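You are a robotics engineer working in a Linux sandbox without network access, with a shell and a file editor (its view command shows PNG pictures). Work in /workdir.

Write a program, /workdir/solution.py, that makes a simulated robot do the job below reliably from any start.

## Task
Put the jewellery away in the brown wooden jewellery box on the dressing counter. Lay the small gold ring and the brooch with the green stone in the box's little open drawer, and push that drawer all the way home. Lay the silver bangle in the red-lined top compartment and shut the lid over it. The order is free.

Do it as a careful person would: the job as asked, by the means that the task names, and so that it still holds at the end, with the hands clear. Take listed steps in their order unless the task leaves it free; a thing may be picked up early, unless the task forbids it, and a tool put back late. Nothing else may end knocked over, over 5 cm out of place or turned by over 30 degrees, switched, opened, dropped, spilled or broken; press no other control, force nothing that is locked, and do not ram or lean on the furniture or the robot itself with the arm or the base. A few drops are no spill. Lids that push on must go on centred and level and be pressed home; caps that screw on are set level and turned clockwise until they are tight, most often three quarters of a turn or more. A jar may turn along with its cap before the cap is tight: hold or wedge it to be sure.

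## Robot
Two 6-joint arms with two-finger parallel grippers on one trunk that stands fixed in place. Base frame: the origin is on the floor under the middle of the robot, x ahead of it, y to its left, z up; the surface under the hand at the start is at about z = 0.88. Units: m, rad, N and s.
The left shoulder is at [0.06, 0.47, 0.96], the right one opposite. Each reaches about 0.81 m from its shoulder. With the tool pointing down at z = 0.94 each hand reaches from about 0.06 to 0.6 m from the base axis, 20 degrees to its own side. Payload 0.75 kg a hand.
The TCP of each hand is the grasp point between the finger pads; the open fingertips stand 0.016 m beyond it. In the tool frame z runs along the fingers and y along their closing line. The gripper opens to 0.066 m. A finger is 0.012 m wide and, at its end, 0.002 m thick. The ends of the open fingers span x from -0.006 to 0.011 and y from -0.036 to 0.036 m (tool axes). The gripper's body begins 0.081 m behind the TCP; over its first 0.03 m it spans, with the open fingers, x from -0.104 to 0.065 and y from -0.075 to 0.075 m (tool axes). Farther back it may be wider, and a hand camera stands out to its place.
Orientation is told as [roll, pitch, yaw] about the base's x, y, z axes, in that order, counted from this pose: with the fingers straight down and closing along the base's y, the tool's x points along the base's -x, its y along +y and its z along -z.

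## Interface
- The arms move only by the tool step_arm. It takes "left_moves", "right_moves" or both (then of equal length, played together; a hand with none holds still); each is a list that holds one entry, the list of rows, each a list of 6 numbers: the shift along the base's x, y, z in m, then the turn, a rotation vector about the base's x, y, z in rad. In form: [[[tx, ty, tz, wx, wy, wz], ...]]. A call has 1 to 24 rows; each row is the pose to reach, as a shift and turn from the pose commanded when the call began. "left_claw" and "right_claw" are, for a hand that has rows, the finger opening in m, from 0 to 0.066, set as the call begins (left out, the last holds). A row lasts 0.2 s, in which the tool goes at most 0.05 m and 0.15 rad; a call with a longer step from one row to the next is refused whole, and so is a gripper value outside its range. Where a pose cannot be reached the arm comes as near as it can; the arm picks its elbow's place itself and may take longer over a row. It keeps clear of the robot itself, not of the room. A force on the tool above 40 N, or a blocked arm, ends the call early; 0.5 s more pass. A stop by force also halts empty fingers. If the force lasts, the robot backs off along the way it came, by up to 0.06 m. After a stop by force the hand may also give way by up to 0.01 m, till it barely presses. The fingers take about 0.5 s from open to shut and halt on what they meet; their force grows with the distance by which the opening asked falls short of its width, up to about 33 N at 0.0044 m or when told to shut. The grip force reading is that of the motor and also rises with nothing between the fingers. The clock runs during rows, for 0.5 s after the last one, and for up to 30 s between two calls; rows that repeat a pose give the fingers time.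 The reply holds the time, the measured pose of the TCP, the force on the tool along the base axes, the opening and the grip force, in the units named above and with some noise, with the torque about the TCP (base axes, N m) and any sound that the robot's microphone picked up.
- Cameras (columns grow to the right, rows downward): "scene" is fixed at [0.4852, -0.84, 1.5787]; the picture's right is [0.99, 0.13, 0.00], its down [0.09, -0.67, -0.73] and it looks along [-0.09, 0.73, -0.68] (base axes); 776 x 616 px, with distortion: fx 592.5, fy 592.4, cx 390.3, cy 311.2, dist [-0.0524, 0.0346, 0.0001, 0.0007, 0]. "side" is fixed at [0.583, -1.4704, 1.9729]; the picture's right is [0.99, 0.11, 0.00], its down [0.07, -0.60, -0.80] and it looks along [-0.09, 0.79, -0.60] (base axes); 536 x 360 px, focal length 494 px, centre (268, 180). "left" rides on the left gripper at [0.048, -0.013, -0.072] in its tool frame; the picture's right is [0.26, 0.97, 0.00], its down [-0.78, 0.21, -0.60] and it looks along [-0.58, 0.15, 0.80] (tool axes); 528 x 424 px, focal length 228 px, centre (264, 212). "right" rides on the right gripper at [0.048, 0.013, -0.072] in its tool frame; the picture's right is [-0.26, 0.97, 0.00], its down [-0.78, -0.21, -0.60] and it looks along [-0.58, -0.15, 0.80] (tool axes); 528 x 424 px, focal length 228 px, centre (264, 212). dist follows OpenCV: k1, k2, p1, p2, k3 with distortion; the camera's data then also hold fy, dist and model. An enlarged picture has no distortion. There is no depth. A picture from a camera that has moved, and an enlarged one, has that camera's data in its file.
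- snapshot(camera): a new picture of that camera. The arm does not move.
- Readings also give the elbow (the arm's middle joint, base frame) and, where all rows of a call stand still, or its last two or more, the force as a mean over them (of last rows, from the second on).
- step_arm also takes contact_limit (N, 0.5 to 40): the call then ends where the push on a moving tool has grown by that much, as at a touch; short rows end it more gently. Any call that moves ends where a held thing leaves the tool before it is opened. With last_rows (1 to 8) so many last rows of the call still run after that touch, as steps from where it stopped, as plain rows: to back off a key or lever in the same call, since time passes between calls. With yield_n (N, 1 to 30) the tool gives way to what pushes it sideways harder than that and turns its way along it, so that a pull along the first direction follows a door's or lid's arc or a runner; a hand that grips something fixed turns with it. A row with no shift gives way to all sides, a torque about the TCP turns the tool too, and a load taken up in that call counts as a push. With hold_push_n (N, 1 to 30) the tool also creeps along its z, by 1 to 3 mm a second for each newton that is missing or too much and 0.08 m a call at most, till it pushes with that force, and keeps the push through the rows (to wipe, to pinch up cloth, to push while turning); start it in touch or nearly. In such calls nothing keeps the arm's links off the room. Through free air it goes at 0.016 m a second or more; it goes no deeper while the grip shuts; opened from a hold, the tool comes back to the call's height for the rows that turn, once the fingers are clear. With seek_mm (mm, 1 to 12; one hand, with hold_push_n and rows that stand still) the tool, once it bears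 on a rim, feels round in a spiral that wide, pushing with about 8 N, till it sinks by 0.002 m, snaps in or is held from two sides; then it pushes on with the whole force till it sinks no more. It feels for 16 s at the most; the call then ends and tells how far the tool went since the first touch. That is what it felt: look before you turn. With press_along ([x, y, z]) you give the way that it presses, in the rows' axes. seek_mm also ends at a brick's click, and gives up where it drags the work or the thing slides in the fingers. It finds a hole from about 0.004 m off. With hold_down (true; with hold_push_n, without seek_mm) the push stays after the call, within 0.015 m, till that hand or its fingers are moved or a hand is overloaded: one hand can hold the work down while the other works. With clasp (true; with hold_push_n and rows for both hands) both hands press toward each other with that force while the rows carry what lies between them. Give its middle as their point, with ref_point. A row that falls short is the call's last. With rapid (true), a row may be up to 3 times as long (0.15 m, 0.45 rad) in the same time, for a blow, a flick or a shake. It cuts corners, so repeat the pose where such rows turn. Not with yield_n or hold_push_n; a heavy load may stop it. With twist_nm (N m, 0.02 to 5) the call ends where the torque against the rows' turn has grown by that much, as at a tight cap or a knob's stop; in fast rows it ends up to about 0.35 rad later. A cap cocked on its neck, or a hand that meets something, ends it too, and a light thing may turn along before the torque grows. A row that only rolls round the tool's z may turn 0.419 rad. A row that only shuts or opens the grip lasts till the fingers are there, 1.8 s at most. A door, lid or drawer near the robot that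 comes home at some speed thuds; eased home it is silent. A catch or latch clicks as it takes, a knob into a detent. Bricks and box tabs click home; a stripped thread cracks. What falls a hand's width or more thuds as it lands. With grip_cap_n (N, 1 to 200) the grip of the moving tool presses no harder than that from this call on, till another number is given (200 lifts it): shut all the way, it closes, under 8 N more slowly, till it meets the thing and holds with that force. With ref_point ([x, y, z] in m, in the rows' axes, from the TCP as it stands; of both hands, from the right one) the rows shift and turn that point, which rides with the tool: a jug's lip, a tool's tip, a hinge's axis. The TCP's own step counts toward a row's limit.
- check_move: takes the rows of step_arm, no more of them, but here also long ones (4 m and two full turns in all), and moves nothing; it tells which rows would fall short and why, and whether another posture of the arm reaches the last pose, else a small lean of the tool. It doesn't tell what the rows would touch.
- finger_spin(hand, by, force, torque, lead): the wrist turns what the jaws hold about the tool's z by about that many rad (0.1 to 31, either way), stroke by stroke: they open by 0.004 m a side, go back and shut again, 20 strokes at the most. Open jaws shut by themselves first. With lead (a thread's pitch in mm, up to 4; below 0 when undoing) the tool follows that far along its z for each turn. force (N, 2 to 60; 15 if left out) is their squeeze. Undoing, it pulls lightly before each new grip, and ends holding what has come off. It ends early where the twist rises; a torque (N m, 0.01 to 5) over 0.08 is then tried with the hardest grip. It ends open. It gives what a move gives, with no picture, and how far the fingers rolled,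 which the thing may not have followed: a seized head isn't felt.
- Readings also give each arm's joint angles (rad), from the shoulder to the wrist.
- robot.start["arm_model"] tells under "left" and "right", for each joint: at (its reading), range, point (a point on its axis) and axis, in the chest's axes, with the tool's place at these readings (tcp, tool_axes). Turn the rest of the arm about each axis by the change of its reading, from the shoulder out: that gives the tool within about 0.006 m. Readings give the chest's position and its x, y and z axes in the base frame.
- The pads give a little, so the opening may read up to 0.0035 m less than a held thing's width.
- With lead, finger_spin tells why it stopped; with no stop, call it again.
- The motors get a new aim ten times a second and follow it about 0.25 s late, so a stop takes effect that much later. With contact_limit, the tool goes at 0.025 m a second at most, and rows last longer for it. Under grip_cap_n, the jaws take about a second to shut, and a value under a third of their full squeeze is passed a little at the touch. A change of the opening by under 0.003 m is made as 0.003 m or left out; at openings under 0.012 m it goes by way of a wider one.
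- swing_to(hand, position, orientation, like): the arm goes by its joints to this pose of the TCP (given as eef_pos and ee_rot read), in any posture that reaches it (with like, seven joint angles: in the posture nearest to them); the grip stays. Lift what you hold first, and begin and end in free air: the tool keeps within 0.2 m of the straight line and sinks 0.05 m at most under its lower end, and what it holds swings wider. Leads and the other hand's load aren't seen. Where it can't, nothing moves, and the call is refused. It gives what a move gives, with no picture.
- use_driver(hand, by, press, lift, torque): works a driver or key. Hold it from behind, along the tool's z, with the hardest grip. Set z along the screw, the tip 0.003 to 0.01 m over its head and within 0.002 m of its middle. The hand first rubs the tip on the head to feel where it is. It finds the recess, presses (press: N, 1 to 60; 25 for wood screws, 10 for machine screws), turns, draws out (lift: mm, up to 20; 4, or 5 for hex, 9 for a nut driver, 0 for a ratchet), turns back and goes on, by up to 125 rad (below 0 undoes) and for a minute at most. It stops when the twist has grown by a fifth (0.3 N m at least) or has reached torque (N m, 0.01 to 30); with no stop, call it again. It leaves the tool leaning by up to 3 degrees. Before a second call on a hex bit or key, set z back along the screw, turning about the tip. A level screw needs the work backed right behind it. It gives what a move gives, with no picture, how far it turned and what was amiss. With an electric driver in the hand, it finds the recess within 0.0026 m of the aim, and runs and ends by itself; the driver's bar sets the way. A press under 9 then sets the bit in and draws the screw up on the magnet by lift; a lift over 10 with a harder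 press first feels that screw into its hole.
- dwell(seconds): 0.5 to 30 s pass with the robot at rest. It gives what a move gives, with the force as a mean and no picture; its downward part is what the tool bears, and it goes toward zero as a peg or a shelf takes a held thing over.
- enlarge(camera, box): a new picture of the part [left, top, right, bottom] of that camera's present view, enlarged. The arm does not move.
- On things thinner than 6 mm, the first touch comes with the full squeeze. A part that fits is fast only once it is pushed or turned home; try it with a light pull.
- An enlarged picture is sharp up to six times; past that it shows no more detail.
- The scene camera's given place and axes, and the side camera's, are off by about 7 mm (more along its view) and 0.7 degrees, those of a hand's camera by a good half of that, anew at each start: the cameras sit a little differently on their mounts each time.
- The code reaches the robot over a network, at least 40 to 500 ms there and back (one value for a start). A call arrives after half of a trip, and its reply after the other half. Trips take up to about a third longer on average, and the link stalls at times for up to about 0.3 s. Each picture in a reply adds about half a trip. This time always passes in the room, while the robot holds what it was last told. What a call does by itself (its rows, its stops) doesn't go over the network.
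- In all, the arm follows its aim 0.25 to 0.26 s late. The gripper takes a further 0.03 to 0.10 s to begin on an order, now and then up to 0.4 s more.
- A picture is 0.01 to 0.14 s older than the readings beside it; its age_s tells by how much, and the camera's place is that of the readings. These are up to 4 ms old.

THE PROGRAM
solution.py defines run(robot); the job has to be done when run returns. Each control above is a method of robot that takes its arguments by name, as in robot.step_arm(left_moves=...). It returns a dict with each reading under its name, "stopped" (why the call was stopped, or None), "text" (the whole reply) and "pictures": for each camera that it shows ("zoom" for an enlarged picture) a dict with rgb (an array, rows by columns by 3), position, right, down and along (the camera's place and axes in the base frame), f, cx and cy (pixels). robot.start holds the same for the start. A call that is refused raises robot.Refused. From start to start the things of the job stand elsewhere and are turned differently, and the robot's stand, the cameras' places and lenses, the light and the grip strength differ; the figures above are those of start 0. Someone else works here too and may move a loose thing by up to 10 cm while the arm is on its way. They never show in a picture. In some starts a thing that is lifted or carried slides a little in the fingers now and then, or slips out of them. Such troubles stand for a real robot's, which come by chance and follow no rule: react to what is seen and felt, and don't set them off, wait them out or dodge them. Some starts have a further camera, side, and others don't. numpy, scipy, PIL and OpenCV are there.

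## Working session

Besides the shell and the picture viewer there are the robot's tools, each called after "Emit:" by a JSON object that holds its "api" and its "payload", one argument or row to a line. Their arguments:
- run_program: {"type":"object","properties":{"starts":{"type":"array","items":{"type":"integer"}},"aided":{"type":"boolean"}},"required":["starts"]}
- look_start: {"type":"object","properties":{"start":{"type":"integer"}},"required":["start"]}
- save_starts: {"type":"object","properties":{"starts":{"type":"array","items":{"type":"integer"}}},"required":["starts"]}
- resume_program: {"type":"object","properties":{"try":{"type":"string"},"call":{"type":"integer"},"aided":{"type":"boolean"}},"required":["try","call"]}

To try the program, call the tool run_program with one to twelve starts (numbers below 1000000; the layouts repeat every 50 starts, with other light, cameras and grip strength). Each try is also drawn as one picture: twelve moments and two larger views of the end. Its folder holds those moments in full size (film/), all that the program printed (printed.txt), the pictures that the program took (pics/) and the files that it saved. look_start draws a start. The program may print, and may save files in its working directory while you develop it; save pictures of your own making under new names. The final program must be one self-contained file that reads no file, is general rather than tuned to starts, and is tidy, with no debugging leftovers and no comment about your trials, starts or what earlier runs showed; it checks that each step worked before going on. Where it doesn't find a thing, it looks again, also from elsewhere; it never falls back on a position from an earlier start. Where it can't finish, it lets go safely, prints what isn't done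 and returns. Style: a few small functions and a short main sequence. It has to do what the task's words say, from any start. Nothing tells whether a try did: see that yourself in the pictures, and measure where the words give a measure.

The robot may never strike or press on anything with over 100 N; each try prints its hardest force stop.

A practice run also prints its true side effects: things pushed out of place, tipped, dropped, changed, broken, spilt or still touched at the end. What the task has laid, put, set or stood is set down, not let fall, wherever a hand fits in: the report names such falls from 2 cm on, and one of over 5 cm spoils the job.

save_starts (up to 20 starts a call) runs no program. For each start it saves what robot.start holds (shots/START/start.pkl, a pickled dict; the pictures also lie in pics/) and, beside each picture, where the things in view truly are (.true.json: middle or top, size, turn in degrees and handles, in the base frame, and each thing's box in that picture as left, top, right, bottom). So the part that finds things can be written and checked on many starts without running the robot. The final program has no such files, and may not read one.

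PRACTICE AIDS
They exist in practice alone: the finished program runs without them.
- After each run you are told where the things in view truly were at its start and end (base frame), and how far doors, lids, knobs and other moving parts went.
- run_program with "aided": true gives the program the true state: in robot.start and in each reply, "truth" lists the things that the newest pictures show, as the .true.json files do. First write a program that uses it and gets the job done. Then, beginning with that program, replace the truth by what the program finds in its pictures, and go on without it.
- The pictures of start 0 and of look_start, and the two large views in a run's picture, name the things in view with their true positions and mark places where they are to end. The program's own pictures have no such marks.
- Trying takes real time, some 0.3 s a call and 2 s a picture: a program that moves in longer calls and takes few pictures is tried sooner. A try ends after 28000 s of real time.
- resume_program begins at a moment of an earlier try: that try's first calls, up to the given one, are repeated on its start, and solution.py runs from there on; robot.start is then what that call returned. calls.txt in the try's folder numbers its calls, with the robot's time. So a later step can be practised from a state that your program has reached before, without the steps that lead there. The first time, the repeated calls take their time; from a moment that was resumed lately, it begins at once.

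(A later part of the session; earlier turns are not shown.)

```bash
cd /workdir && cat src/40_pieces.py src/50_arm.py src/60_room.py
```

```text
# ---------------------------------------------------------------- the pieces

@dataclass(frozen=True)
class Kind:
    """A piece's sizes: outer radius, half height, width where it is gripped, grip point's way from the middle."""
    name: str
    radius: float
    half: float
    width: float
    offset: float

    def fits(self, opening):
        """Whether the shut fingers may have this piece between them."""
        return 0.8 * self.width - 0.002 < opening < self.width + 0.003


RING = Kind("ring", 0.0125, 0.003, 0.025, 0.0)
BROOCH = Kind("brooch", 0.0175, 0.003, 0.035, 0.0)
BANGLE = Kind("bangle", 0.0365, 0.0045, 0.009, 0.032)


def likeness(kind, layers, seen, step):
    """For each cell of a view from above, 0 to 1: how much it looks like the middle of that piece.

    A piece is told by edges that run round it at its radii, given here in mm, and by its colours.
    """
    layers = cv2.GaussianBlur(layers * np.float32([0.5, 1, 1]), (0, 0), 0.0006 / step)
    seen = ndimage.binary_erosion(seen, iterations=2).astype(np.float32)
    along, across = np.gradient(layers, step * 1000, axis=(0, 1))
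    power = (along ** 2 + across ** 2).sum(2)
    grain = ((along + 1j * across) ** 2).sum(2) / (power + 0.02 ** 2)
    light, red, yellow, busy = *np.moveaxis(layers, 2, 0), np.log(np.sqrt(power) + 0.015)
    count = int((kind.radius + 0.008) / step)
    ticks = np.arange(-count, count + 1) * step * 1000
    offsets = ticks[:, None] + 1j * ticks

    def mean(image, inner, outer, twist=0):
        band = ramp(np.minimum(np.abs(offsets) - inner, outer - np.abs(offsets)), -0.5, 0.5)
        total = signal.fftconvolve(image * seen, band * np.exp(-1j * twist * np.angle(offsets)), "same").real
        return total / np.maximum(signal.fftconvolve(seen, band, "same"), band.sum() / 2)

    def roundness(*radii):
        return (mean(grain, *radii, 2) + 2 * mean(grain ** 2 / (np.abs(grain) + 1e-6), *radii, 4)) / 3

    if kind is RING:
        gold = mean(yellow, 7, 12)
        marks = [ramp(0.7 * roundness(10.5, 13) + 0.3 * roundness(5, 7.5), 0.12, 0.5),
                 ramp(gold, 0.1, 0.22),
                 ramp(gold - mean(yellow, 14.5, 18), -0.15, 0.15),
                 ramp(gold - mean(yellow, 0, 4), -0.3, -0.05),
                 ramp(mean(red, 7, 12) - mean(red, 0, 4), 0.55, 0.3),
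                 ramp(mean(busy, 6, 13) - mean(busy, 15.5, 20), 0.2, 0.9)]
    elif kind is BROOCH:
        copper, stone = mean(red, 9, 16), mean(red, 0, 4.5)
        marks = [ramp(roundness(16, 18.5), 0.1, 0.45),
                 ramp(copper, 0.03, 0.15),
                 ramp(copper - stone, 0.05, 0.25) * ramp(stone, 0.25, 0.1) * ramp(mean(yellow, 0, 4.5), 0, 0.12),
                 ramp(mean(busy, 8, 18) - mean(busy, 20.5, 25), 0.2, 0.7)]
    else:
        marks = [ramp(np.minimum(roundness(27.5, 31), roundness(33, 36)), 0.15, 0.65),
                 ramp(np.abs(mean(red, 29, 35)) + np.abs(mean(yellow, 29, 35)), 0.8, 0.55),
                 ramp(norm(np.dstack([mean(c, 12, 25) - mean(c, 39, 44) for c in (light, red, yellow)])), 1.2, 0.3) / 2 + 0.5]
    return np.prod(marks, 0)


def spot_piece(view, kind, middle, reach, step=0.001):
    """The likeliest places of a piece within reach (x, y) of a point, at its height: [(score, place), ...]."""
    half = np.asarray(reach) + kind.radius + np.array([0.006, 0.006])
    low = middle - np.r_[half, 0]
    score = cv2.GaussianBlur(likeness(kind, *view.from_above(low, 2 * half, step), step), (0, 0), 0.0008 / step)
    found = []
    for cell in np.argwhere((score == ndimage.maximum_filter(score, int(0.03 / step))) & (score > 0.05)):
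        near = tuple(slice(max(c - int(0.005 / step), 0), c + int(0.005 / step) + 1) for c in cell)
        exact = ndimage.center_of_mass(np.maximum(score[near] - 0.75 * score[tuple(cell)], 0))
        found.append((float(score[tuple(cell)]), low + step * np.r_[exact[0] + near[0].start, exact[1] + near[1].start, 0]))
    return sorted(found, key=lambda pair: -pair[0])


def snags(view, kind, place, ways):
    """For each level direction from a piece, the cost of what lies where a finger would come down."""
    step, half = 0.001, np.array([0.06, 0.06, 0.0])
    layers, seen = view.from_above(place - half + kind.half * UP, 2 * half[:2], step)
    busy = np.where(seen, ramp(edginess(cv2.GaussianBlur(layers, (0, 0), 1)), 0.015, 0.06), 0.3)
    out, aside = grid(kind.radius + np.arange(0.004, 0.0131, 0.001), np.arange(-0.007, 0.0071, 0.001)).T
    spots = half + ways[:, None] * out[:, None] + np.cross(UP, ways)[:, None] * aside[:, None]
    return 8 * ndimage.map_coordinates(busy, np.moveaxis(spots[..., :2] / step, -1, 0), order=1).mean(1)


@dataclass
class Load:
    """A piece in the hand: its middle and its axes in the tool's axes."""
    kind: Kind
    middle: np.ndarray
    axes: np.ndarray

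    def rim(self):
        return self.middle + self.kind.radius * circle(8) @ self.axes.T


# ---------------------------------------------------------------- the arms

UPPER_ARM, FOREARM = 0.30585, 0.3
TIP = np.array([0.0028, 0.0, 0.0155])
HAND = TIP + [0, 0, 0.1998]
DOWN = np.diag([-1.0, 1.0, -1.0])
FLANGE = about(1, np.pi / 2)
LOWEST = np.array([-2.0, -0.7, 0.4, -1.9, 0.35, -2.85])
HIGHEST = np.array([2.0, 1.35, 2.2, 1.9, 2.05, 2.85])
# A joint rests short of its aim by its sag, and by its slack against the way it last went.
SAG = np.array([0, -0.021, -0.0055, 0, -0.0015, 0])
SLACK = np.array([0.002, 0.0175, 0.008, 0.0025, 0.003, 0.003])
SHOULDER_FRICTION = 4.5
OPEN = 0.066
# Sections of a finger: way back from its tip, least and greatest x, inner and outer face from the pad.
FINGER = np.array([[0.0, -0.005, 0.005, 0.0, 0.0016],
                   [0.02, -0.012, 0.012, 0.002, 0.010],
                   [0.035, -0.018, 0.017, 0.003, 0.017],
                   [0.05, -0.024, 0.022, 0.0045, 0.022],
                   [0.068, -0.031, 0.027, 0.006, 0.026],
                   [0.085, -0.031, 0.027, 0.0, 0.026]])


def forward(q):
    """Elbow, wrist and tip as seen from the shoulder, and the tool's axes, for joint angles."""
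    upper = about(2, q[..., 0]) @ about(1, q[..., 1])
    fore = upper @ about(1, q[..., 2] - np.pi / 2)
    R = fore @ about(0, q[..., 3]) @ about(1, q[..., 4]) @ about(0, q[..., 5]) @ FLANGE
    elbow = UPPER_ARM * upper[..., 2]
    wrist = elbow + FOREARM * fore[..., 0]
    return elbow, wrist, wrist + R @ HAND, R


def inverse(p, R):
    """Joint angles for a pose as seen from the shoulder. The elbow is straight where it is out of reach."""
    x, y, z = np.moveaxis(p - R @ HAND, -1, 0)
    bend = np.arccos(np.clip((x * x + y * y + z * z - UPPER_ARM ** 2 - FOREARM ** 2) / (2 * UPPER_ARM * FOREARM), -1, 1))
    rise = np.arctan2(z, np.hypot(x, y)) + np.arctan2(FOREARM * np.sin(bend), UPPER_ARM + FOREARM * np.cos(bend))
    waist = np.arctan2(y, x)
    M = about(1, rise - bend) @ about(2, -waist) @ R @ FLANGE.T
    return np.stack([waist, np.pi / 2 - rise, bend, np.arctan2(M[..., 1, 0], -M[..., 2, 0]),
                     np.arccos(np.clip(M[..., 0, 0], -1, 1)), np.arctan2(M[..., 0, 1], M[..., 0, 2])], -1)


def finger_points(opening, pitch):
    """Points on the corners of both fingers, from the tip, in the tool's axes: (2, n, 3)."""
    back = np.linspace(0, FINGER[-1, 0], int(FINGER[-1, 0] / pitch) + 1)
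    least, most, inner, outer = (np.interp(back, FINGER[:, 0], column) for column in FINGER.T[1:])
    one = np.concatenate([np.c_[x, y + opening / 2, -back] for x in (least, most) for y in (inner, outer)])
    return np.array([one, one * [1, -1, 1]])


def hand_balls(opening, pitch):
    """Balls that make up a hand: their middles, from the tip, in the tool's axes, and their radii."""
    fingers = finger_points(opening, pitch).reshape(-1, 3)
    groups = [(fingers, 0.0),
              (grid([-0.012, 0.008], np.linspace(-0.064, 0.064, 9), [-0.102]), 0.016),
              (grid([-0.022, 0.018], [-0.03, 0, 0.03], [-0.102]), 0.017),
              (grid([0.051], [-0.012, 0.012], [-0.098]), 0.017),
              (grid([-0.075, -0.098], [-0.011, 0.011], [-0.115, -0.138]), 0.019),
              (grid([0.0], [0.0], [-0.14, -0.175, -0.215]), 0.042)]
    return np.concatenate([g for g, _ in groups]), np.concatenate([np.full(len(g), r) for g, r in groups])


class Arm:
    """One arm. Its joint angles q and its base are the true ones, as far as the pictures have told them."""

    def __init__(self, robot, name):
        self.robot, self.name = robot, name
        self.side = 1 if name == "left" else -1
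        self.shoulder = np.array([0.06, 0.47 * self.side, 0.96])
        self.rest = np.array([0.9 * self.side, -0.35, 1.6, 0, 1.75, 0])
        self.error = np.zeros(9)
        self.spread = np.diag(np.r_[0.025, 0.02, 0.02, 0.06, 0.06, 0.06, 0.012, 0.012, 0.004] ** 2)
        self.lag, self.way = SAG, np.zeros(6)
        self.read(robot.start)
        self.aim, self.load, self.other, self.knows_box = self.reading, None, None, False
        self.lens_given = np.array([0.0483, -0.0125 * self.side, -0.0729]) - TIP
        self.lens_axes = about(2, -0.2593 * self.side) @ about(1, -0.6397) @ about(2, np.pi / 2)
        self.lens, self.lens_spread = self.lens_given, np.eye(3) * 0.004 ** 2
        self.white = whiteness(robot.start["pictures"][name]["rgb"])
        self.find_lens(make_view(robot.start["pictures"][name], self.white))

    @property
    def q(self):
        return self.reading + self.error[:6]

    @property
    def base(self):
        return self.shoulder + self.error[6:]

    @property
    def parked(self):
        return norm(self.q - self.rest) < 0.3

    def pose(self, q=None):
        _, _, p, R = forward(self.q if q is None else q)
        return self.base + p, R

    def joints(self, p, R):
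        return inverse(p - self.base, R)

    def balls(self, q, opening, pitch=0.017):
        """Balls that make up the hand and the forearm, the larger the farther from the tip: middles and radii."""
        elbow, wrist, p, R = forward(q)
        hand, radii = hand_balls(opening, pitch)
        radii = np.r_[radii + np.minimum(0.006 - 0.08 * hand[:, 2], 0.02), np.full(8, 0.06)]
        forearm = wrist[..., None, :] + np.linspace(0.12, 1, 8)[:, None] * (elbow - wrist)[..., None, :]
        hand = p[..., None, :] + hand @ np.swapaxes(R, -1, -2)
        return self.base + np.concatenate([hand, forearm], -2), radii

    def read(self, reply):
        """Take in the readings. The bearing is the downward push, as told by the shoulder's torque beyond its friction."""
        R = Rotation.from_euler("xyz", reply[self.name + "_ee_rot"]).as_matrix() @ DOWN
        self.reading = inverse(reply[self.name + "_eef_pos"] + R @ TIP - self.shoulder, R)
        self.opening = reply[self.name + "_gripper_width"]
        lever = reply[self.name + "_eef_pos"] - self.shoulder
        moment = np.cross(lever, reply[self.name + "_contact_force"]) + reply[self.name + "_torque"]
        self.bearing = (-moment @ about(2, self.reading[0])[:, 1] - SHOULDER_FRICTION) / norm(lever[:2])

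    def reset_aim(self):
        """Command the present pose outright, so that the rows to come count from a known one."""
        _, _, p, R = forward(self.reading)
        self.aim = self.reading
        self.read(self.robot.swing_to(hand=self.name, position=(self.shoulder + p - R @ TIP).tolist(),
                                      orientation=Rotation.from_matrix(R @ DOWN).as_euler("xyz").tolist()))

    def send(self, aims, **options):
        """Command joint angles, one set to a row."""
        for first in range(0, len(aims), 24):
            _, _, p, R = forward(np.r_[[self.aim], aims[first:first + 24]])
            p = p - R @ TIP
            rows = np.c_[p[1:] - p[0], Rotation.from_matrix(R[1:] @ R[0].T).as_rotvec()]
            reply = self.robot.step_arm(**{self.name + "_moves": [rows.tolist()]}, **options)
            self.aim = aims[first:first + 24][-1]
            self.read(reply)
            if reply["stopped"]:
                self.aim, self.way = self.reading, np.zeros(6)
                raise Trouble(f"the {self.name} arm was stopped: {reply['stopped']}")

    def move(self, path, speed=1.0, learn=True):
        """Follow joint angles. The aim leads each joint by its friction and by the lag seen so far."""
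        here, aims = self.q, [self.aim]
        for q in path:
            self.way = np.where(np.abs(q - here) > 0.003, np.sign(q - here), self.way)
            lead = self.lag + SLACK * self.way - self.error[:6]
            aims.extend(np.linspace(here, q, 8) + lead)
            here = q
        _, _, p, R = forward(np.array(aims))
        turns = Rotation.from_matrix(R[1:] @ np.swapaxes(R[:-1], 1, 2)).magnitude()
        clock = np.r_[0, np.cumsum(np.maximum(norm(np.diff(p, axis=0)) / 0.045, turns / 0.14))] / speed
        ticks = np.linspace(0, clock[-1], int(clock[-1]) + 2)[1:]
        self.send(np.array([np.interp(ticks, clock, joint) for joint in np.transpose(aims)]).T)
        if norm(self.pose()[0] - self.pose(here)[0]) > 0.03:
            self.reset_aim()
            raise Trouble(f"the {self.name} arm fell short")
        if learn:
            self.lag = np.clip(self.lag + 0.5 * (here - self.q), SAG - 0.025, SAG + 0.025)

    def go(self, p, R, within=0.003, tries=4, speed=0.4):
        """Go a short way to a pose and correct until the tip is within so much of it."""
        for _ in range(tries):
            self.move([self.joints(p, R)], speed)
            if norm((self.pose()[0] - p) * [1, 1, 0.6]) < within:
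                break

    def lift(self, height):
        p, R = self.pose()
        self.move([np.clip(self.joints(p + height * UP, R), LOWEST - 0.1, HIGHEST + 0.1)], 0.4, learn=False)

    def grip(self, opening):
        self.send(np.array([self.aim] * 2), **{self.name + "_claw": opening})

    def place_view(self, view, error):
        """A view of the hand camera put where it is for a given error of the readings."""
        _, _, p, R = forward(self.reading + error[:6])
        return replace(view, p=self.shoulder + error[6:] + p + R @ self.lens, R=R @ self.lens_axes)

    def look(self, frame=None):
        """A view from the hand camera, or an enlarged part of it, with the fingers blanked out."""
        reply = self.robot.enlarge(camera=self.name, box=frame) if frame else self.robot.snapshot(camera=self.name)
        view = make_view(reply["pictures"]["zoom" if frame else self.name], self.white)
        R = view.R @ self.lens_axes.T
        self.reading = inverse(view.p - R @ self.lens_given - self.shoulder, R)
        if not frame and self.opening > OPEN - 0.002 and np.trace(self.lens_spread) > 0.0007 ** 2:
            self.find_lens(view)
        on_hand = replace(view, p=self.lens, R=self.lens_axes)
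        for finger in finger_points(self.opening, 0.017):
            hull = cv2.convexHull(on_hand.project(finger).astype(np.int32))
            cv2.fillConvexPoly(view.clear, hull, 0)
            cv2.polylines(view.clear, [hull], True, 0, int(view.f / 30))
        return self.place_view(view, self.error)

    def find_lens(self, view):
        """Learn where the camera sits on the hand from the edges of the dark, empty fingers."""
        corners = np.array([[-0.0135, 0.0023, -0.0255], [-0.0049, 0, 0], [0.0049, 0, 0], [0.0049, 0.0015, 0],
                            [0.0093, 0.0102, -0.0205]]) + [0, self.opening / 2, 0]
        lines = np.array([np.linspace(corners[a], corners[b], 16)[2:-2] for a, b in ((0, 1), (1, 2), (3, 4))])
        lines = np.concatenate([lines, lines[:, ::-1] * [1, -1, 1]])
        light = np.exp(view.layers[..., 0])

        def aim(lens, points):
            return replace(view, p=lens, R=self.lens_axes).project(points)

        def find_edges(lens, reach):
            pixels = aim(lens, lines)
            normals = np.gradient(pixels, axis=1)[..., ::-1].reshape(-1, 2) * [1, -1]
            normals /= norm(normals)[:, None]
            pixels, offsets = pixels.reshape(-1, 2), np.arange(-reach - 2, reach + 2.1, 0.5)
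            values = view.sample(light, pixels[:, None] + offsets[:, None] * normals[:, None])
            dark = ndimage.minimum_filter1d(values, 11, axis=1) < 65
            shift, height = strongest_steps(ndimage.gaussian_filter1d(values, 1.5, order=1, axis=1) * dark, offsets, reach)
            good = height > 6
            return lines.reshape(-1, 3)[good], (pixels + shift[:, None] * normals)[good], normals[good], len(good)

        lens, spread, share = refine(self.lens, self.lens_spread, aim, find_edges, (24, 14, 8, 4, 3))
        if share > 0.6:
            self.error[6:] -= self.knows_box * self.pose()[1] @ (lens - self.lens)
            self.lens, self.lens_spread = lens, spread

    def see_box(self, view, guesses):
        """Fit the best of some guesses of the box to a view, and learn the error of the readings from it.

        Where none fits well, the box may have been shifted, or its lid may have fallen shut.
        """
        def unpack(state):
            return Box(*state[9:]), self.place_view(view, state[:9])

        def fit(box, play, reaches):
            spread = np.diag(np.r_[np.full(6, 0.004), np.full(3, 0.0015), play] ** 2)
            spread[:9, :9] += self.spread
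            return fit_outline(unpack, np.r_[self.error, box.state], spread, reaches)

        near = NARROWING if self.knows_box else (80,) + NARROWING
        fits = [fit(box, [0.002, 0.002, 0.02, 0.004, 0.02], near) for box in guesses]
        if max(share for _, _, share in fits) < 0.7:
            for box in guesses + [replace(guesses[0], lid=0.0)]:
                state, spread, share = fit(box, [0.03, 0.03, 0.15, 0.01, 0.1], (80,) + NARROWING)
                fits.append((state, spread, share - 0.12))
        state, spread, share = max(fits, key=lambda fit: fit[2])
        if share < 0.4:
            raise Trouble(f"the {self.name} hand does not see the box where it was")
        self.error, self.spread, self.knows_box = state[:9], spread[:9, :9], True
        return Box(*state[9:]).within_stops()

# ---------------------------------------------------------------- the room

MAP_LOW, MAP_SIZE, MAP_STEP = np.array([0.1, -0.8, COUNTER]), (0.7, 1.6, 0.4), 0.007


def edginess(layers):
    """How sharply the colour changes at each cell."""
    steps = np.stack(np.gradient(layers * np.float32([0.5, 1, 1]), axis=(0, 1)), -1)
    return np.sqrt((steps ** 2).sum((2, 3)))


def free_strip(view, box, cells):
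    """The bare strip along the counter's front: its front edge, and its back edge for each column of cells."""
    layers = cv2.GaussianBlur(view.layers, (0, 0), 0.8)
    rough = (edginess(layers) > 0.055) | (norm(layers[..., 1:]) > 0.12) | (layers[..., 0] < 4.3)
    pixels = view.project(cells)
    boxed = (box.cast(view.p, (cells - view.p).reshape(-1, 3))[1] > 0).reshape(cells.shape[:2])
    seen = (view.sample(view.clear, pixels) > 0.99) & ~ndimage.binary_dilation(boxed, iterations=3)
    rough = seen & (view.sample(cv2.GaussianBlur(rough.astype(np.float32), (0, 0), 1.5), pixels) > 0.3)
    xs = cells[:, 0, 0]
    light = (np.exp(view.sample(layers[..., 0], pixels)) * seen).sum(1) / np.maximum(seen.sum(1), 1)
    front = xs[np.argmax(ndimage.gaussian_filter1d(light, 2, order=1) * (xs < box.x) * (xs > box.x - 0.22))]
    labels, _ = ndimage.label(ndimage.binary_closing(rough & (xs > front + 0.04)[:, None], iterations=2))
    reach = np.array(ndimage.maximum(cells[..., 0], labels, np.arange(labels.max() + 1)))
    things = (labels > 0) & (reach[labels] > front + 0.24)
    back = np.where(things.any(0), xs[things.argmax(0)], np.inf)
    usual = np.median(back[np.isfinite(back)])
    return front, np.minimum(back, np.where(seen[np.searchsorted(xs, usual) + 3], usual + 0.04, usual))


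class Room:
    """What a hand must keep clear of: the box, the counter, the things behind its bare front strip, the other arm.

    Those things are taken to rise toward the wall, but to be flat round a piece that lies in view.
    """

    def __init__(self, view, box):
        self.box, self.balls = box, []
        cells = MAP_LOW + grid(*[np.arange(0, s, MAP_STEP) for s in MAP_SIZE[:2]], [0.0])
        self.cells = cells.reshape(len(np.arange(0, MAP_SIZE[0], MAP_STEP)), -1, 3)
        self.front, back = free_strip(view, box, self.cells)
        depth = ndimage.distance_transform_edt(self.cells[..., 0] >= back) * MAP_STEP
        self.height = np.interp(depth, [0, MAP_STEP, 0.09, 0.12, 0.16, 0.25], [0, 0.05, 0.06, 0.115, 0.125, 0.3])
        self.flatten({})

    def flatten(self, pieces):
        for kind, place in pieces.items():
            self.height[norm(self.cells[..., :2] - place[:2]) < kind.radius + 0.035] = 0
        solid = self.height[..., None] > np.arange(0, MAP_SIZE[2], MAP_STEP)
        self.field = np.float32(ndimage.distance_transform_edt(~solid) - ndimage.distance_transform_edt(solid)) * MAP_STEP

    def clutter(self, points):
        """Signed distance of points from the things at the back."""
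        return ndimage.map_coordinates(self.field, np.moveaxis((points - MAP_LOW) / MAP_STEP, -1, 0), order=1, mode="nearest")

    def distance(self, points):
        least = np.minimum(np.minimum(self.box.distance(points), self.clutter(points)), points[..., 2] - COUNTER + 0.008)
        for middle, radius in self.balls:
            least = np.minimum(least, norm(points - middle) - radius)
        return least

    def having(self, box):
        """The same room with the box in another state."""
        other = copy(self)
        other.box = box
        return other

    def shared_with(self, arm, postures):
        """The same room with an arm in it, standing in any of the postures."""
        other = copy(self)
        points, radii = arm.balls(postures, arm.opening, 0.04)
        other.balls = [ball for row in points for ball in zip(row, radii + 0.01)]
        return other
```

```bash
cd /workdir && cat src/70_plan.py src/80_steps.py
```

```text
# ---------------------------------------------------------------- choosing poses and paths

YAWS, TILTS = np.radians(np.arange(0, 360, 15)), np.radians(np.arange(-45, 46, 7.5))
# The tool's axes by [yaw, roll, pitch]. Without roll the fingers close along a level line.
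TURNS = about(2, YAWS)[:, None, None] @ about(0, TILTS)[:, None] @ about(1, TILTS) @ DOWN
LEVEL = TURNS[:, len(TILTS) // 2, None]
# The cost of laying a piece down askew, by the tool's [roll, pitch] and the pitch at which it was taken.
ASKEW = (np.arccos(np.cos(TILTS)[:, None, None] * np.cos(TILTS[:, None] - TILTS)) / 0.24) ** 3
SPARE = 0.012
HOVER = 0.035
RELAY_COST = 4


def cheapest(costs, what):
    """The index of the least cost, if that is bearable."""
    if not costs.min() < 40:
        raise Trouble(f"no hand can {what}")
    return np.unravel_index(costs.argmin(), costs.shape)


def strain(q):
    """The cost of a posture. It grows near the joints' ends, most of all as the elbow straightens."""
    slack = np.minimum(q - LOWEST, HIGHEST - q)
    cost = 2 * (np.maximum(1 - slack / [0.1, 0.1, 0.4, 0.8, 0.2, 0.15], 0) ** 2).sum(-1)
    return np.where(slack.min(-1) >= 0, cost, np.inf)


def rate(arm, room, p, R, opening, margin=0.0, rise=HOVER):
    """The cost of poses, by the arm's strain there and a little above, and by lack of room."""
    q = arm.joints(p, R)
    cost = (strain(q) + strain(arm.joints(p + rise * UP, R))) / 2
    possible = np.isfinite(cost)
    points, radii = arm.balls(q[possible], opening, 0.01)
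    cost[possible] += (np.maximum(radii + margin - room.distance(points), 0).max(-1) / 0.0025) ** 2
    return cost


def resting_tip(kind, place, R, middle, askew=0.0):
    """Where the tip is when a piece, held with its middle at that point of the tool, is down on a place."""
    way = (R @ middle[..., None])[..., 0]
    fingers = 0.005 * np.abs(R[..., 2, 0]) + kind.width / 2 * np.abs(R[..., 2, 1])
    way[..., 2] = -np.maximum(kind.half + kind.radius * np.sin(askew) - way[..., 2], fingers)
    return place - way


def grip_points(kind):
    """The ways to hold a piece: its middle in the tool's axes. A bangle may hang out to either side."""
    return np.array([[0, side * kind.offset, -0.0045] for side in ((1, -1) if kind.offset else (1,))])


def rate_holds(arm, room, kind, places, turns):
    """The costs of holding a piece on places, by [place, grip point, yaw, roll, pitch]."""
    p = resting_tip(kind, places[:, None, None, None, None], turns, grip_points(kind)[:, None, None, None])
    return rate(arm, room, p, np.broadcast_to(turns, p.shape + (3,)), kind.width + SPARE)


def rate_taking(arm, room, kind, places):
    """The costs of taking a piece from places, by [place, grip point, yaw, pitch]."""
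    return rate_holds(arm, room, kind, places, LEVEL)[:, :, :, 0] + (TILTS / 0.5) ** 2


def rate_laying(arm, room, kind, places):
    """The least costs of laying a piece on any of the places, by [grip point, pitch at which it is taken]."""
    return (rate_holds(arm, room, kind, places, TURNS).min((0, 2))[..., None] + ASKEW).min((1, 2))


def homes(box, kind, laid):
    """The places in the box where a piece may go, given those laid before."""
    if kind is BANGLE:
        return box.world(grid([0], [-0.02, 0, 0.02], [TOP_FLOOR]))
    places = grid(0.046 + box.drawer / 2 + np.array([0, 0.004]), [-0.04, -0.03, -0.02, 0.02, 0.03, 0.04], [DRAWER_FLOOR])
    for other in laid.values():
        places = places[norm(places - other) > 0.045]
    return box.world(places)


def is_home(box, kind, place):
    x, y, z = box.local(place)
    if kind is BANGLE:
        return abs(z - TOP_FLOOR) < 0.005 and abs(x) < 0.01 and abs(y) < 0.042
    return abs(z - DRAWER_FLOOR) < 0.005 and x < FRONT + box.drawer - kind.radius and abs(y) < 0.072 - kind.radius


def staging_places(room, arms, loose):
    """Bare spots of the counter that are near to the given arms."""
    places = grid(np.arange(room.front + 0.07, 0.6, 0.025), np.arange(-0.35, 0.36, 0.025), [COUNTER])
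    space = np.min([room.clutter(places) + 0.015, room.box.distance(places + 0.02 * UP)]
                   + [norm(places - place) - 0.03 for place in loose], 0)
    reach = np.max([norm(places - arm.base) for arm in arms], 0)
    cost = np.where(space > 0.06, np.maximum(reach, 0.45) - 0.5 * np.minimum(space, 0.1), 9)
    return places[np.argsort(cost)[:24:2]]


def choose_grip(arms, room, kind, place, view, places, loose):
    """How to take a piece so that it can be laid on one of the places, if need be by way of the counter.

    Returns the arm, the grip point, the tool's axes, and the spot where it is to be handed on or None.
    """
    rough = snags(view, kind, place, LEVEL[:, 0, 0, :, 1])
    rough = np.array([np.roll(rough, len(YAWS) // 2), rough])
    rough = rough if kind.offset else rough.max(0)
    taking = np.array([rate_taking(arm, room, kind, place[None])[0] + rough[..., None] for arm in arms])
    laying = np.array([rate_laying(arm, room, kind, places) for arm in arms])
    spots, onward = [None], laying[None]
    if (taking.min(2) + laying).min() > taking.min() + RELAY_COST:
        spots += list(staging_places(room, arms, loose))
        there = np.array([rate_taking(arm, room, kind, np.array(spots[1:])).min(2) for arm in arms]).swapaxes(0, 1)
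        onward = np.r_[onward, there + (there + laying).min((1, 2, 3), keepdims=True) + RELAY_COST]
    spot, which, side, yaw, pitch = cheapest(taking + onward[:, :, :, None], f"take the {kind.name}")
    return arms[which], grip_points(kind)[side], LEVEL[yaw, 0, pitch], spots[spot]


def choose_laying(arm, room, places):
    """The best of the places for the piece in the hand, the tool's axes there, and how far askew it comes down."""
    load = arm.load
    askew = np.arccos(np.clip(TURNS[..., 2, :] @ load.axes[:, 2], -1, 1))
    R, askew = TURNS[askew < 0.6], askew[askew < 0.6]
    p = resting_tip(load.kind, places[:, None], R, load.middle)
    cost = rate(arm, room, p, np.broadcast_to(R, p.shape + (3,)), load.kind.width + SPARE) + (askew / 0.24) ** 3
    place, best = cheapest(cost + 0.1 * norm(arm.joints(p, R) - arm.q), f"lay the {load.kind.name} down")
    return places[place], R[best], askew[best]


def viewpoint(arm, room, target, distances, favourite):
    """Joint angles that show a target above the fingers, if possible from the favourite direction."""
    R = TURNS[::2].reshape(-1, 3, 3)
    sight = R @ arm.lens_axes @ about(0, 0.33) @ UP
    distances = np.array(distances)[:, None]
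    p = target - distances[..., None] * sight - R @ arm.lens
    R = np.broadcast_to(R, p.shape + (3,))
    q = arm.joints(p, R)
    cost = rate(arm, room, p, R, OPEN, 0.03, 0) + 8 * norm(sight + favourite) ** 2 + 15 * (distances - distances[0])
    return q[cheapest(cost + 0.4 * norm(q - arm.q), "look there")]


def find_path(arm, room, goal):
    """Joint angles that lead clear of everything to the goal. A load is kept low and over the counter."""
    knots = np.linspace(arm.q, goal, 5)
    if not arm.other.parked:
        room = room.shared_with(arm.other, arm.other.q[None])
    blend = np.array([np.interp(np.linspace(0, 4, 41), range(5), e) for e in np.eye(5)]).T[1:]

    def lack_and_cost(paths):
        q = blend @ paths
        points, radii = arm.balls(q, arm.opening, 0.028)
        lack = (radii - room.distance(points)).max(-1)
        tip, R = arm.pose(q)
        cost = norm(np.diff(paths, axis=1) * [1, 1, 1, 0.7, 0.5, 0.3]).sum(1)
        if arm.load:
            rim = tip[..., None, :] + arm.load.rim() @ np.swapaxes(R, -1, -2)
            lack = np.maximum(lack, (0.01 - room.distance(rim)).max(-1))
            cost += (12 * tip[..., 2] + 60 * np.maximum(room.front + 0.05 - tip[..., 0], 0)).mean(1)
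        return lack.max(1), cost + (np.maximum(lack / 0.01 + 2, 0) ** 3).sum(1) / 8

    if not arm.load and lack_and_cost(knots[None])[0][0] < -0.02:
        return knots[1:]
    chance, best = np.random.default_rng(0), knots
    for size in 0.72 ** np.arange(9):
        noise = chance.normal(size=(70, 1, 6)) + 0.7 * chance.normal(size=(70, 5, 6))
        noise[0], noise[:, [0, -1]] = 0, 0
        paths = np.clip(best + size * noise * [0.1, 0.2, 0.2, 0.12, 0.2, 0.25], np.minimum(LOWEST, knots), np.maximum(HIGHEST, knots))
        lack, cost = lack_and_cost(paths)
        best, lack = paths[cost.argmin()], lack[cost.argmin()]
    if lack > max(0.008, 0.003 + lack_and_cost(knots[[[0] * 5, [-1] * 5]])[0].max()):
        raise Trouble(f"no clear way for the {arm.name} arm")
    return best[1:]

# ---------------------------------------------------------------- handling the pieces

def travel(arm, room, q):
    arm.move(find_path(arm, room, q), 0.7 if arm.load else 1.0, learn=False)


def feel(arm, p, R, way, beyond):
    """Advance along a way, in small steps from short of p. Returns where the tip stalls, or None if it gets beyond."""
    arm.go(p - 0.01 * way, R)
    for depth in np.arange(-0.007, beyond + 0.01, 0.003):
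        before = (arm.pose()[0] - p) @ way
        arm.move([arm.joints(p + depth * way, R)], learn=False)
        reached = (arm.pose()[0] - p) @ way
        bears = way[2] < 0 and arm.bearing > 0 and depth - reached > 0.0015
        if reached - before < 0.0015 and (bears or depth - reached > 0.007):
            return p + reached * way
        if reached > beyond:
            break
    return None


def touch_down(arm, p, R):
    """Lower the tip to the surface near p. Returns where that is."""
    rest = feel(arm, p, R, -UP, 0.018)
    if rest is None:
        raise Trouble("the fingers met nothing")
    arm.move([arm.q], learn=False)
    return rest


def sight(view, kind, place, reach, least):
    """Where a piece rests, near a place and at its height, or None where nothing has the least likeness."""
    found = spot_piece(view, kind, place + kind.half * UP, (reach, reach))
    found = [spot for score, spot in found if score > least and norm((spot - place)[:2]) < reach]
    return found[0] - kind.half * UP if found else None


def check_hold(arm):
    if not arm.load.kind.fits(arm.opening):
        raise Trouble(f"the {arm.load.kind.name} is not in the hand")


def take(arm, room, kind, place, middle, R):
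    """Pick a piece up from about a place. The hand follows it by sight all the way down, and feels for the surface."""
    def tip():
        return resting_tip(kind, place, R, middle)

    def follow():
        seen = sight(arm.look(), kind, place, 0.018, 0.3)
        if seen is None:
            raise Trouble(f"the {kind.name} is not where it was")
        return seen

    arm.grip(kind.width + SPARE)
    travel(arm, room, arm.joints(tip() + HOVER * UP, R))
    place = follow()
    for _ in range(4):
        arm.go(tip() + 0.016 * UP, R, 0.002)
        before, place = place, follow()
        if norm(place - before) > 0.004:
            continue
        place = place + touch_down(arm, tip(), R) - tip()
        seen = sight(arm.look(), kind, place, 0.018, 0.3)
        place = place if seen is None else seen
        off = np.abs((tip() - arm.pose()[0]) @ R)
        if off[0] < 0.003 and off[1] < 0.0045:
            break
        arm.lift(0.016)
    else:
        raise Trouble(f"the fingers do not get round the {kind.name}")
    p, R_now = arm.pose()
    arm.grip(0.0)
    if not kind.fits(arm.opening):
        arm.grip(kind.width + SPARE)
        raise Trouble(f"the fingers missed the {kind.name}")
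    arm.load = Load(kind, np.r_[0, middle[1], 0] + (place + kind.half * UP - p) @ R_now * [1, 0, 1], R_now.T)
    arm.lift(HOVER)
    check_hold(arm)


def check_load(arm, view):
    """See how the piece sits in the fingers, in case it has slid."""
    check_hold(arm)
    load = arm.load
    own = replace(view, p=(arm.lens - load.middle) @ load.axes, R=load.axes.T @ arm.lens_axes)
    seen = sight(own, load.kind, -load.kind.half * UP, 0.015, 0.25)
    if seen is not None:
        load.middle = load.middle + load.axes @ (seen * [1, 1, 0]) * [1, 0, 1]


def let_go(arm):
    width, arm.load = max(arm.load.kind.width, arm.opening), None
    arm.grip(width + SPARE)
    arm.lift(HOVER + 0.02)
    arm.grip(OPEN)


def set_on_counter(arm, room, places):
    """Set the piece in the hand down on one of the places. Returns that place."""
    place, R, askew = choose_laying(arm, room, places)
    p = resting_tip(arm.load.kind, place, R, arm.load.middle, askew)
    travel(arm, room, arm.joints(p + HOVER * UP, R))
    touch_down(arm, p, R)
    let_go(arm)
    return place


def lay_in_box(arm, room, places):
    """Lower the piece in the hand to one of the places, finding the box anew on the way. Returns that place."""
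    place, R, askew = choose_laying(arm, room, places)
    local = room.box.local(place)

    def tip():
        return resting_tip(arm.load.kind, room.box.world(local), R, arm.load.middle, askew)

    travel(arm, room, arm.joints(tip() + (HOVER + 0.025) * UP, R))
    for height in (HOVER + 0.005, 0.018):
        view = arm.look()
        check_load(arm, view)
        room.box = arm.see_box(view, [room.box])
        arm.go(tip() + height * UP, R, 0.0015)
    arm.go(tip() + 0.005 * UP, R, 0.0025, 2)
    check_hold(arm)
    let_go(arm)
    return room.box.world(local)


# ---------------------------------------------------------------- shutting the box

STRADDLE = 0.042


def astride_lid(box, angle, across, R):
    """Where the tip is when the lid's edge, at that angle, leans on the front finger: on its very end when nearly shut."""
    edge = box.world(HINGE + np.stack(np.broadcast_arrays(0.1015 * np.cos(angle), across, 0.1015 * np.sin(angle)), -1))
    forth = R[..., 1] * np.sign(R[..., 1] @ box.axes[:, 0])[..., None]
    return edge + np.interp(angle, [0, 0.2], [0.003, 0.012]) * R[..., 2] - STRADDLE / 2 * forth


def choose_lid_hold(arms, room):
    """The arm, the place across the lid and the tool's axes for the whole swing."""
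    box, across = room.box, np.array([-0.05, 0, 0.05])[:, None]
    lean, side, pitch = grid(np.radians([15, 22, 30, 37]), [-np.pi / 2, np.pi / 2], TILTS).T
    R = box.axes @ about(1, lean) @ about(2, side) @ about(1, pitch) @ DOWN
    costs = 15 * np.abs(across) + (pitch / 0.6) ** 2 + ((lean - 0.45) / 0.2) ** 2
    for angle in np.linspace(box.lid, 0.25, 3):
        p = astride_lid(box, angle, across, R)
        costs = costs + np.array([rate(arm, room.having(replace(box, lid=0)), p, np.broadcast_to(R, p.shape + (3,)), STRADDLE)
                                  for arm in arms])
    which, place, best = cheapest(costs, "shut the lid")
    return arms[which], across[place, 0], R[best]


def lower_lid(arm, room, across, R):
    """Swing the lid down between the fingers: the rear one pushes it, and the front one keeps it from falling."""
    box = room.box
    start = astride_lid(box, box.lid - 0.13, across, R)
    arm.grip(STRADDLE)
    travel(arm, room, arm.joints(start - 0.045 * R[:, 2], R))
    arm.go(start - 0.03 * R[:, 2], R)
    arm.go(start, R, tries=2)
    path = [astride_lid(box, angle, across, R) for angle in np.linspace(box.lid - 0.13, 0.05, 14)]
    arm.move([arm.joints(p, R) for p in path], 0.15, learn=False)
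    arm.move([arm.joints(path[-1] + 0.012 * box.axes[:, 0], R)], 0.04, learn=False)
    room.box = replace(box, lid=0.0)
    arm.lift(HOVER)


def beside_drawer(box, across, R):
    """Where the tip of the shut fingers is as they touch the drawer's face, so far across from its middle."""
    fingers = finger_points(0, 0.004).reshape(-1, 3) @ np.swapaxes(box.axes.T @ R, -1, -2)
    out = -np.where(fingers[..., 2] < 0.013, fingers[..., 0], 0).min(-1)
    return box.world(np.stack(np.broadcast_arrays(FRONT + box.drawer + out, across, 0.021), -1))


def choose_drawer_push(arm, room):
    """The cost, the place across the drawer's face, and the tool's axes at the start and at the end of the push."""
    across, R = np.array([-0.055, -0.025, 0.025, 0.055])[:, None], TURNS.reshape(-1, 3, 3)
    shut, out = room.having(replace(room.box, drawer=0)), room.box.axes[:, 0]
    starts, ends = (rate(arm, state, beside_drawer(state.box, across, R) + 0.009 * out,
                         np.broadcast_to(R, (len(across),) + R.shape), 0) for state in (room, shut))
    costs = ends + 0.5 * np.minimum(starts, 10) + 15 * np.abs(across) + 2 * (1 + R[:, 2, 2])
    place, last = np.unravel_index(costs.argmin(), costs.shape)
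    first = (starts[place] + (Rotation.from_matrix(R @ R[last].T).magnitude() / 0.4) ** 2).argmin()
    return ends[place, last] + starts[place, first], (across[place, 0], R[first], R[last])


def drawer_path(arm, box, across, first, last):
    """Joint angles that push the drawer from where it stands to nearly home."""
    shares = np.linspace(0, max(1 - 0.008 / max(box.drawer, 1e-3), 0), 7)
    turns = turn(shares[:, None] * Rotation.from_matrix(last @ first.T).as_rotvec()) @ first
    return np.array([arm.joints(beside_drawer(replace(box, drawer=(1 - share) * box.drawer), across, R), R)
                     for share, R in zip(shares, turns)])


def choose_hold_down(arm, room, across):
    """The cost, the point on the shut lid and the tool's axes for holding the box down, in line with the push."""
    spots = grid([-0.028, 0, 0.028], np.linspace(-0.06, 0.06, 5), [LID_TOP])
    toward = np.arctan2(*(room.box.world(0 * UP) - arm.base)[1::-1])
    yaw, lean, spin = grid(toward + np.radians([-40, -20, 0, 20, 40]), np.radians(np.arange(0, 76, 12.5)), YAWS[::3]).T
    R = about(2, yaw) @ about(1, -lean) @ about(2, spin) @ DOWN
    p = room.box.world(spots)[:, None] + 0.005 * np.sin(lean)[:, None] * UP
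    costs = rate(arm, room, p + 0.01 * UP, np.broadcast_to(R, p.shape + (3,)), 0) + 0.5 * lean ** 2
    costs += 20 * np.abs(spots[:, 1:2] - across) + 15 * norm(spots[:, :2])[:, None]
    spot, best = np.unravel_index(costs.argmin(), costs.shape)
    return costs.min(), (p[spot, best], R[best])


def choose_shutting(arms, room):
    """The arm that pushes the drawer, how it does that, and how the other one holds the box."""
    options = []
    for arm in arms:
        cost, push = choose_drawer_push(arm, room)
        shared = room.shared_with(arm, drawer_path(arm, room.box, *push)[[0, -1]])
        more, hold = choose_hold_down(arm.other, shared, push[0]) if np.isfinite(cost) else (0, None)
        options.append((cost + more, arm, push, hold))
    return options[cheapest(np.array([option[0] for option in options]), "shut the drawer")[0]][1:]


def hold_down(arm, room, p, R):
    """Press the lid home with the shut fingers and keep pressing, so that the box cannot slide."""
    arm.grip(0.0)
    travel(arm, room, arm.joints(p + HOVER * UP, R))
    rest = touch_down(arm, p, R)
    for depth in np.arange(0.004, 0.021, 0.003):
        arm.move([arm.joints(rest - depth * UP, R)], learn=False)
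        if arm.bearing > 7:
            break


def push_drawer(arm, room, across, first, last):
    def start():
        return beside_drawer(room.box, across, first) + 0.008 * room.box.axes[:, 0]

    arm.grip(0.0)
    travel(arm, room, arm.joints(start() + (HOVER + 0.01) * UP, first))
    room.box = arm.see_box(arm.look(), [room.box])
    arm.go(start() + 0.02 * UP, first)
    arm.go(start(), first)
    arm.move(drawer_path(arm, room.box, across, first, last), 0.15, learn=False)
    room.box = replace(room.box, drawer=0.0)
    home, out = beside_drawer(room.box, across, last), room.box.axes[:, 0]
    feel(arm, home, last, -out, 0.004)
    arm.move([arm.joints(home + 0.015 * out + z * UP, last) for z in (0, HOVER)], 0.4, learn=False)
```

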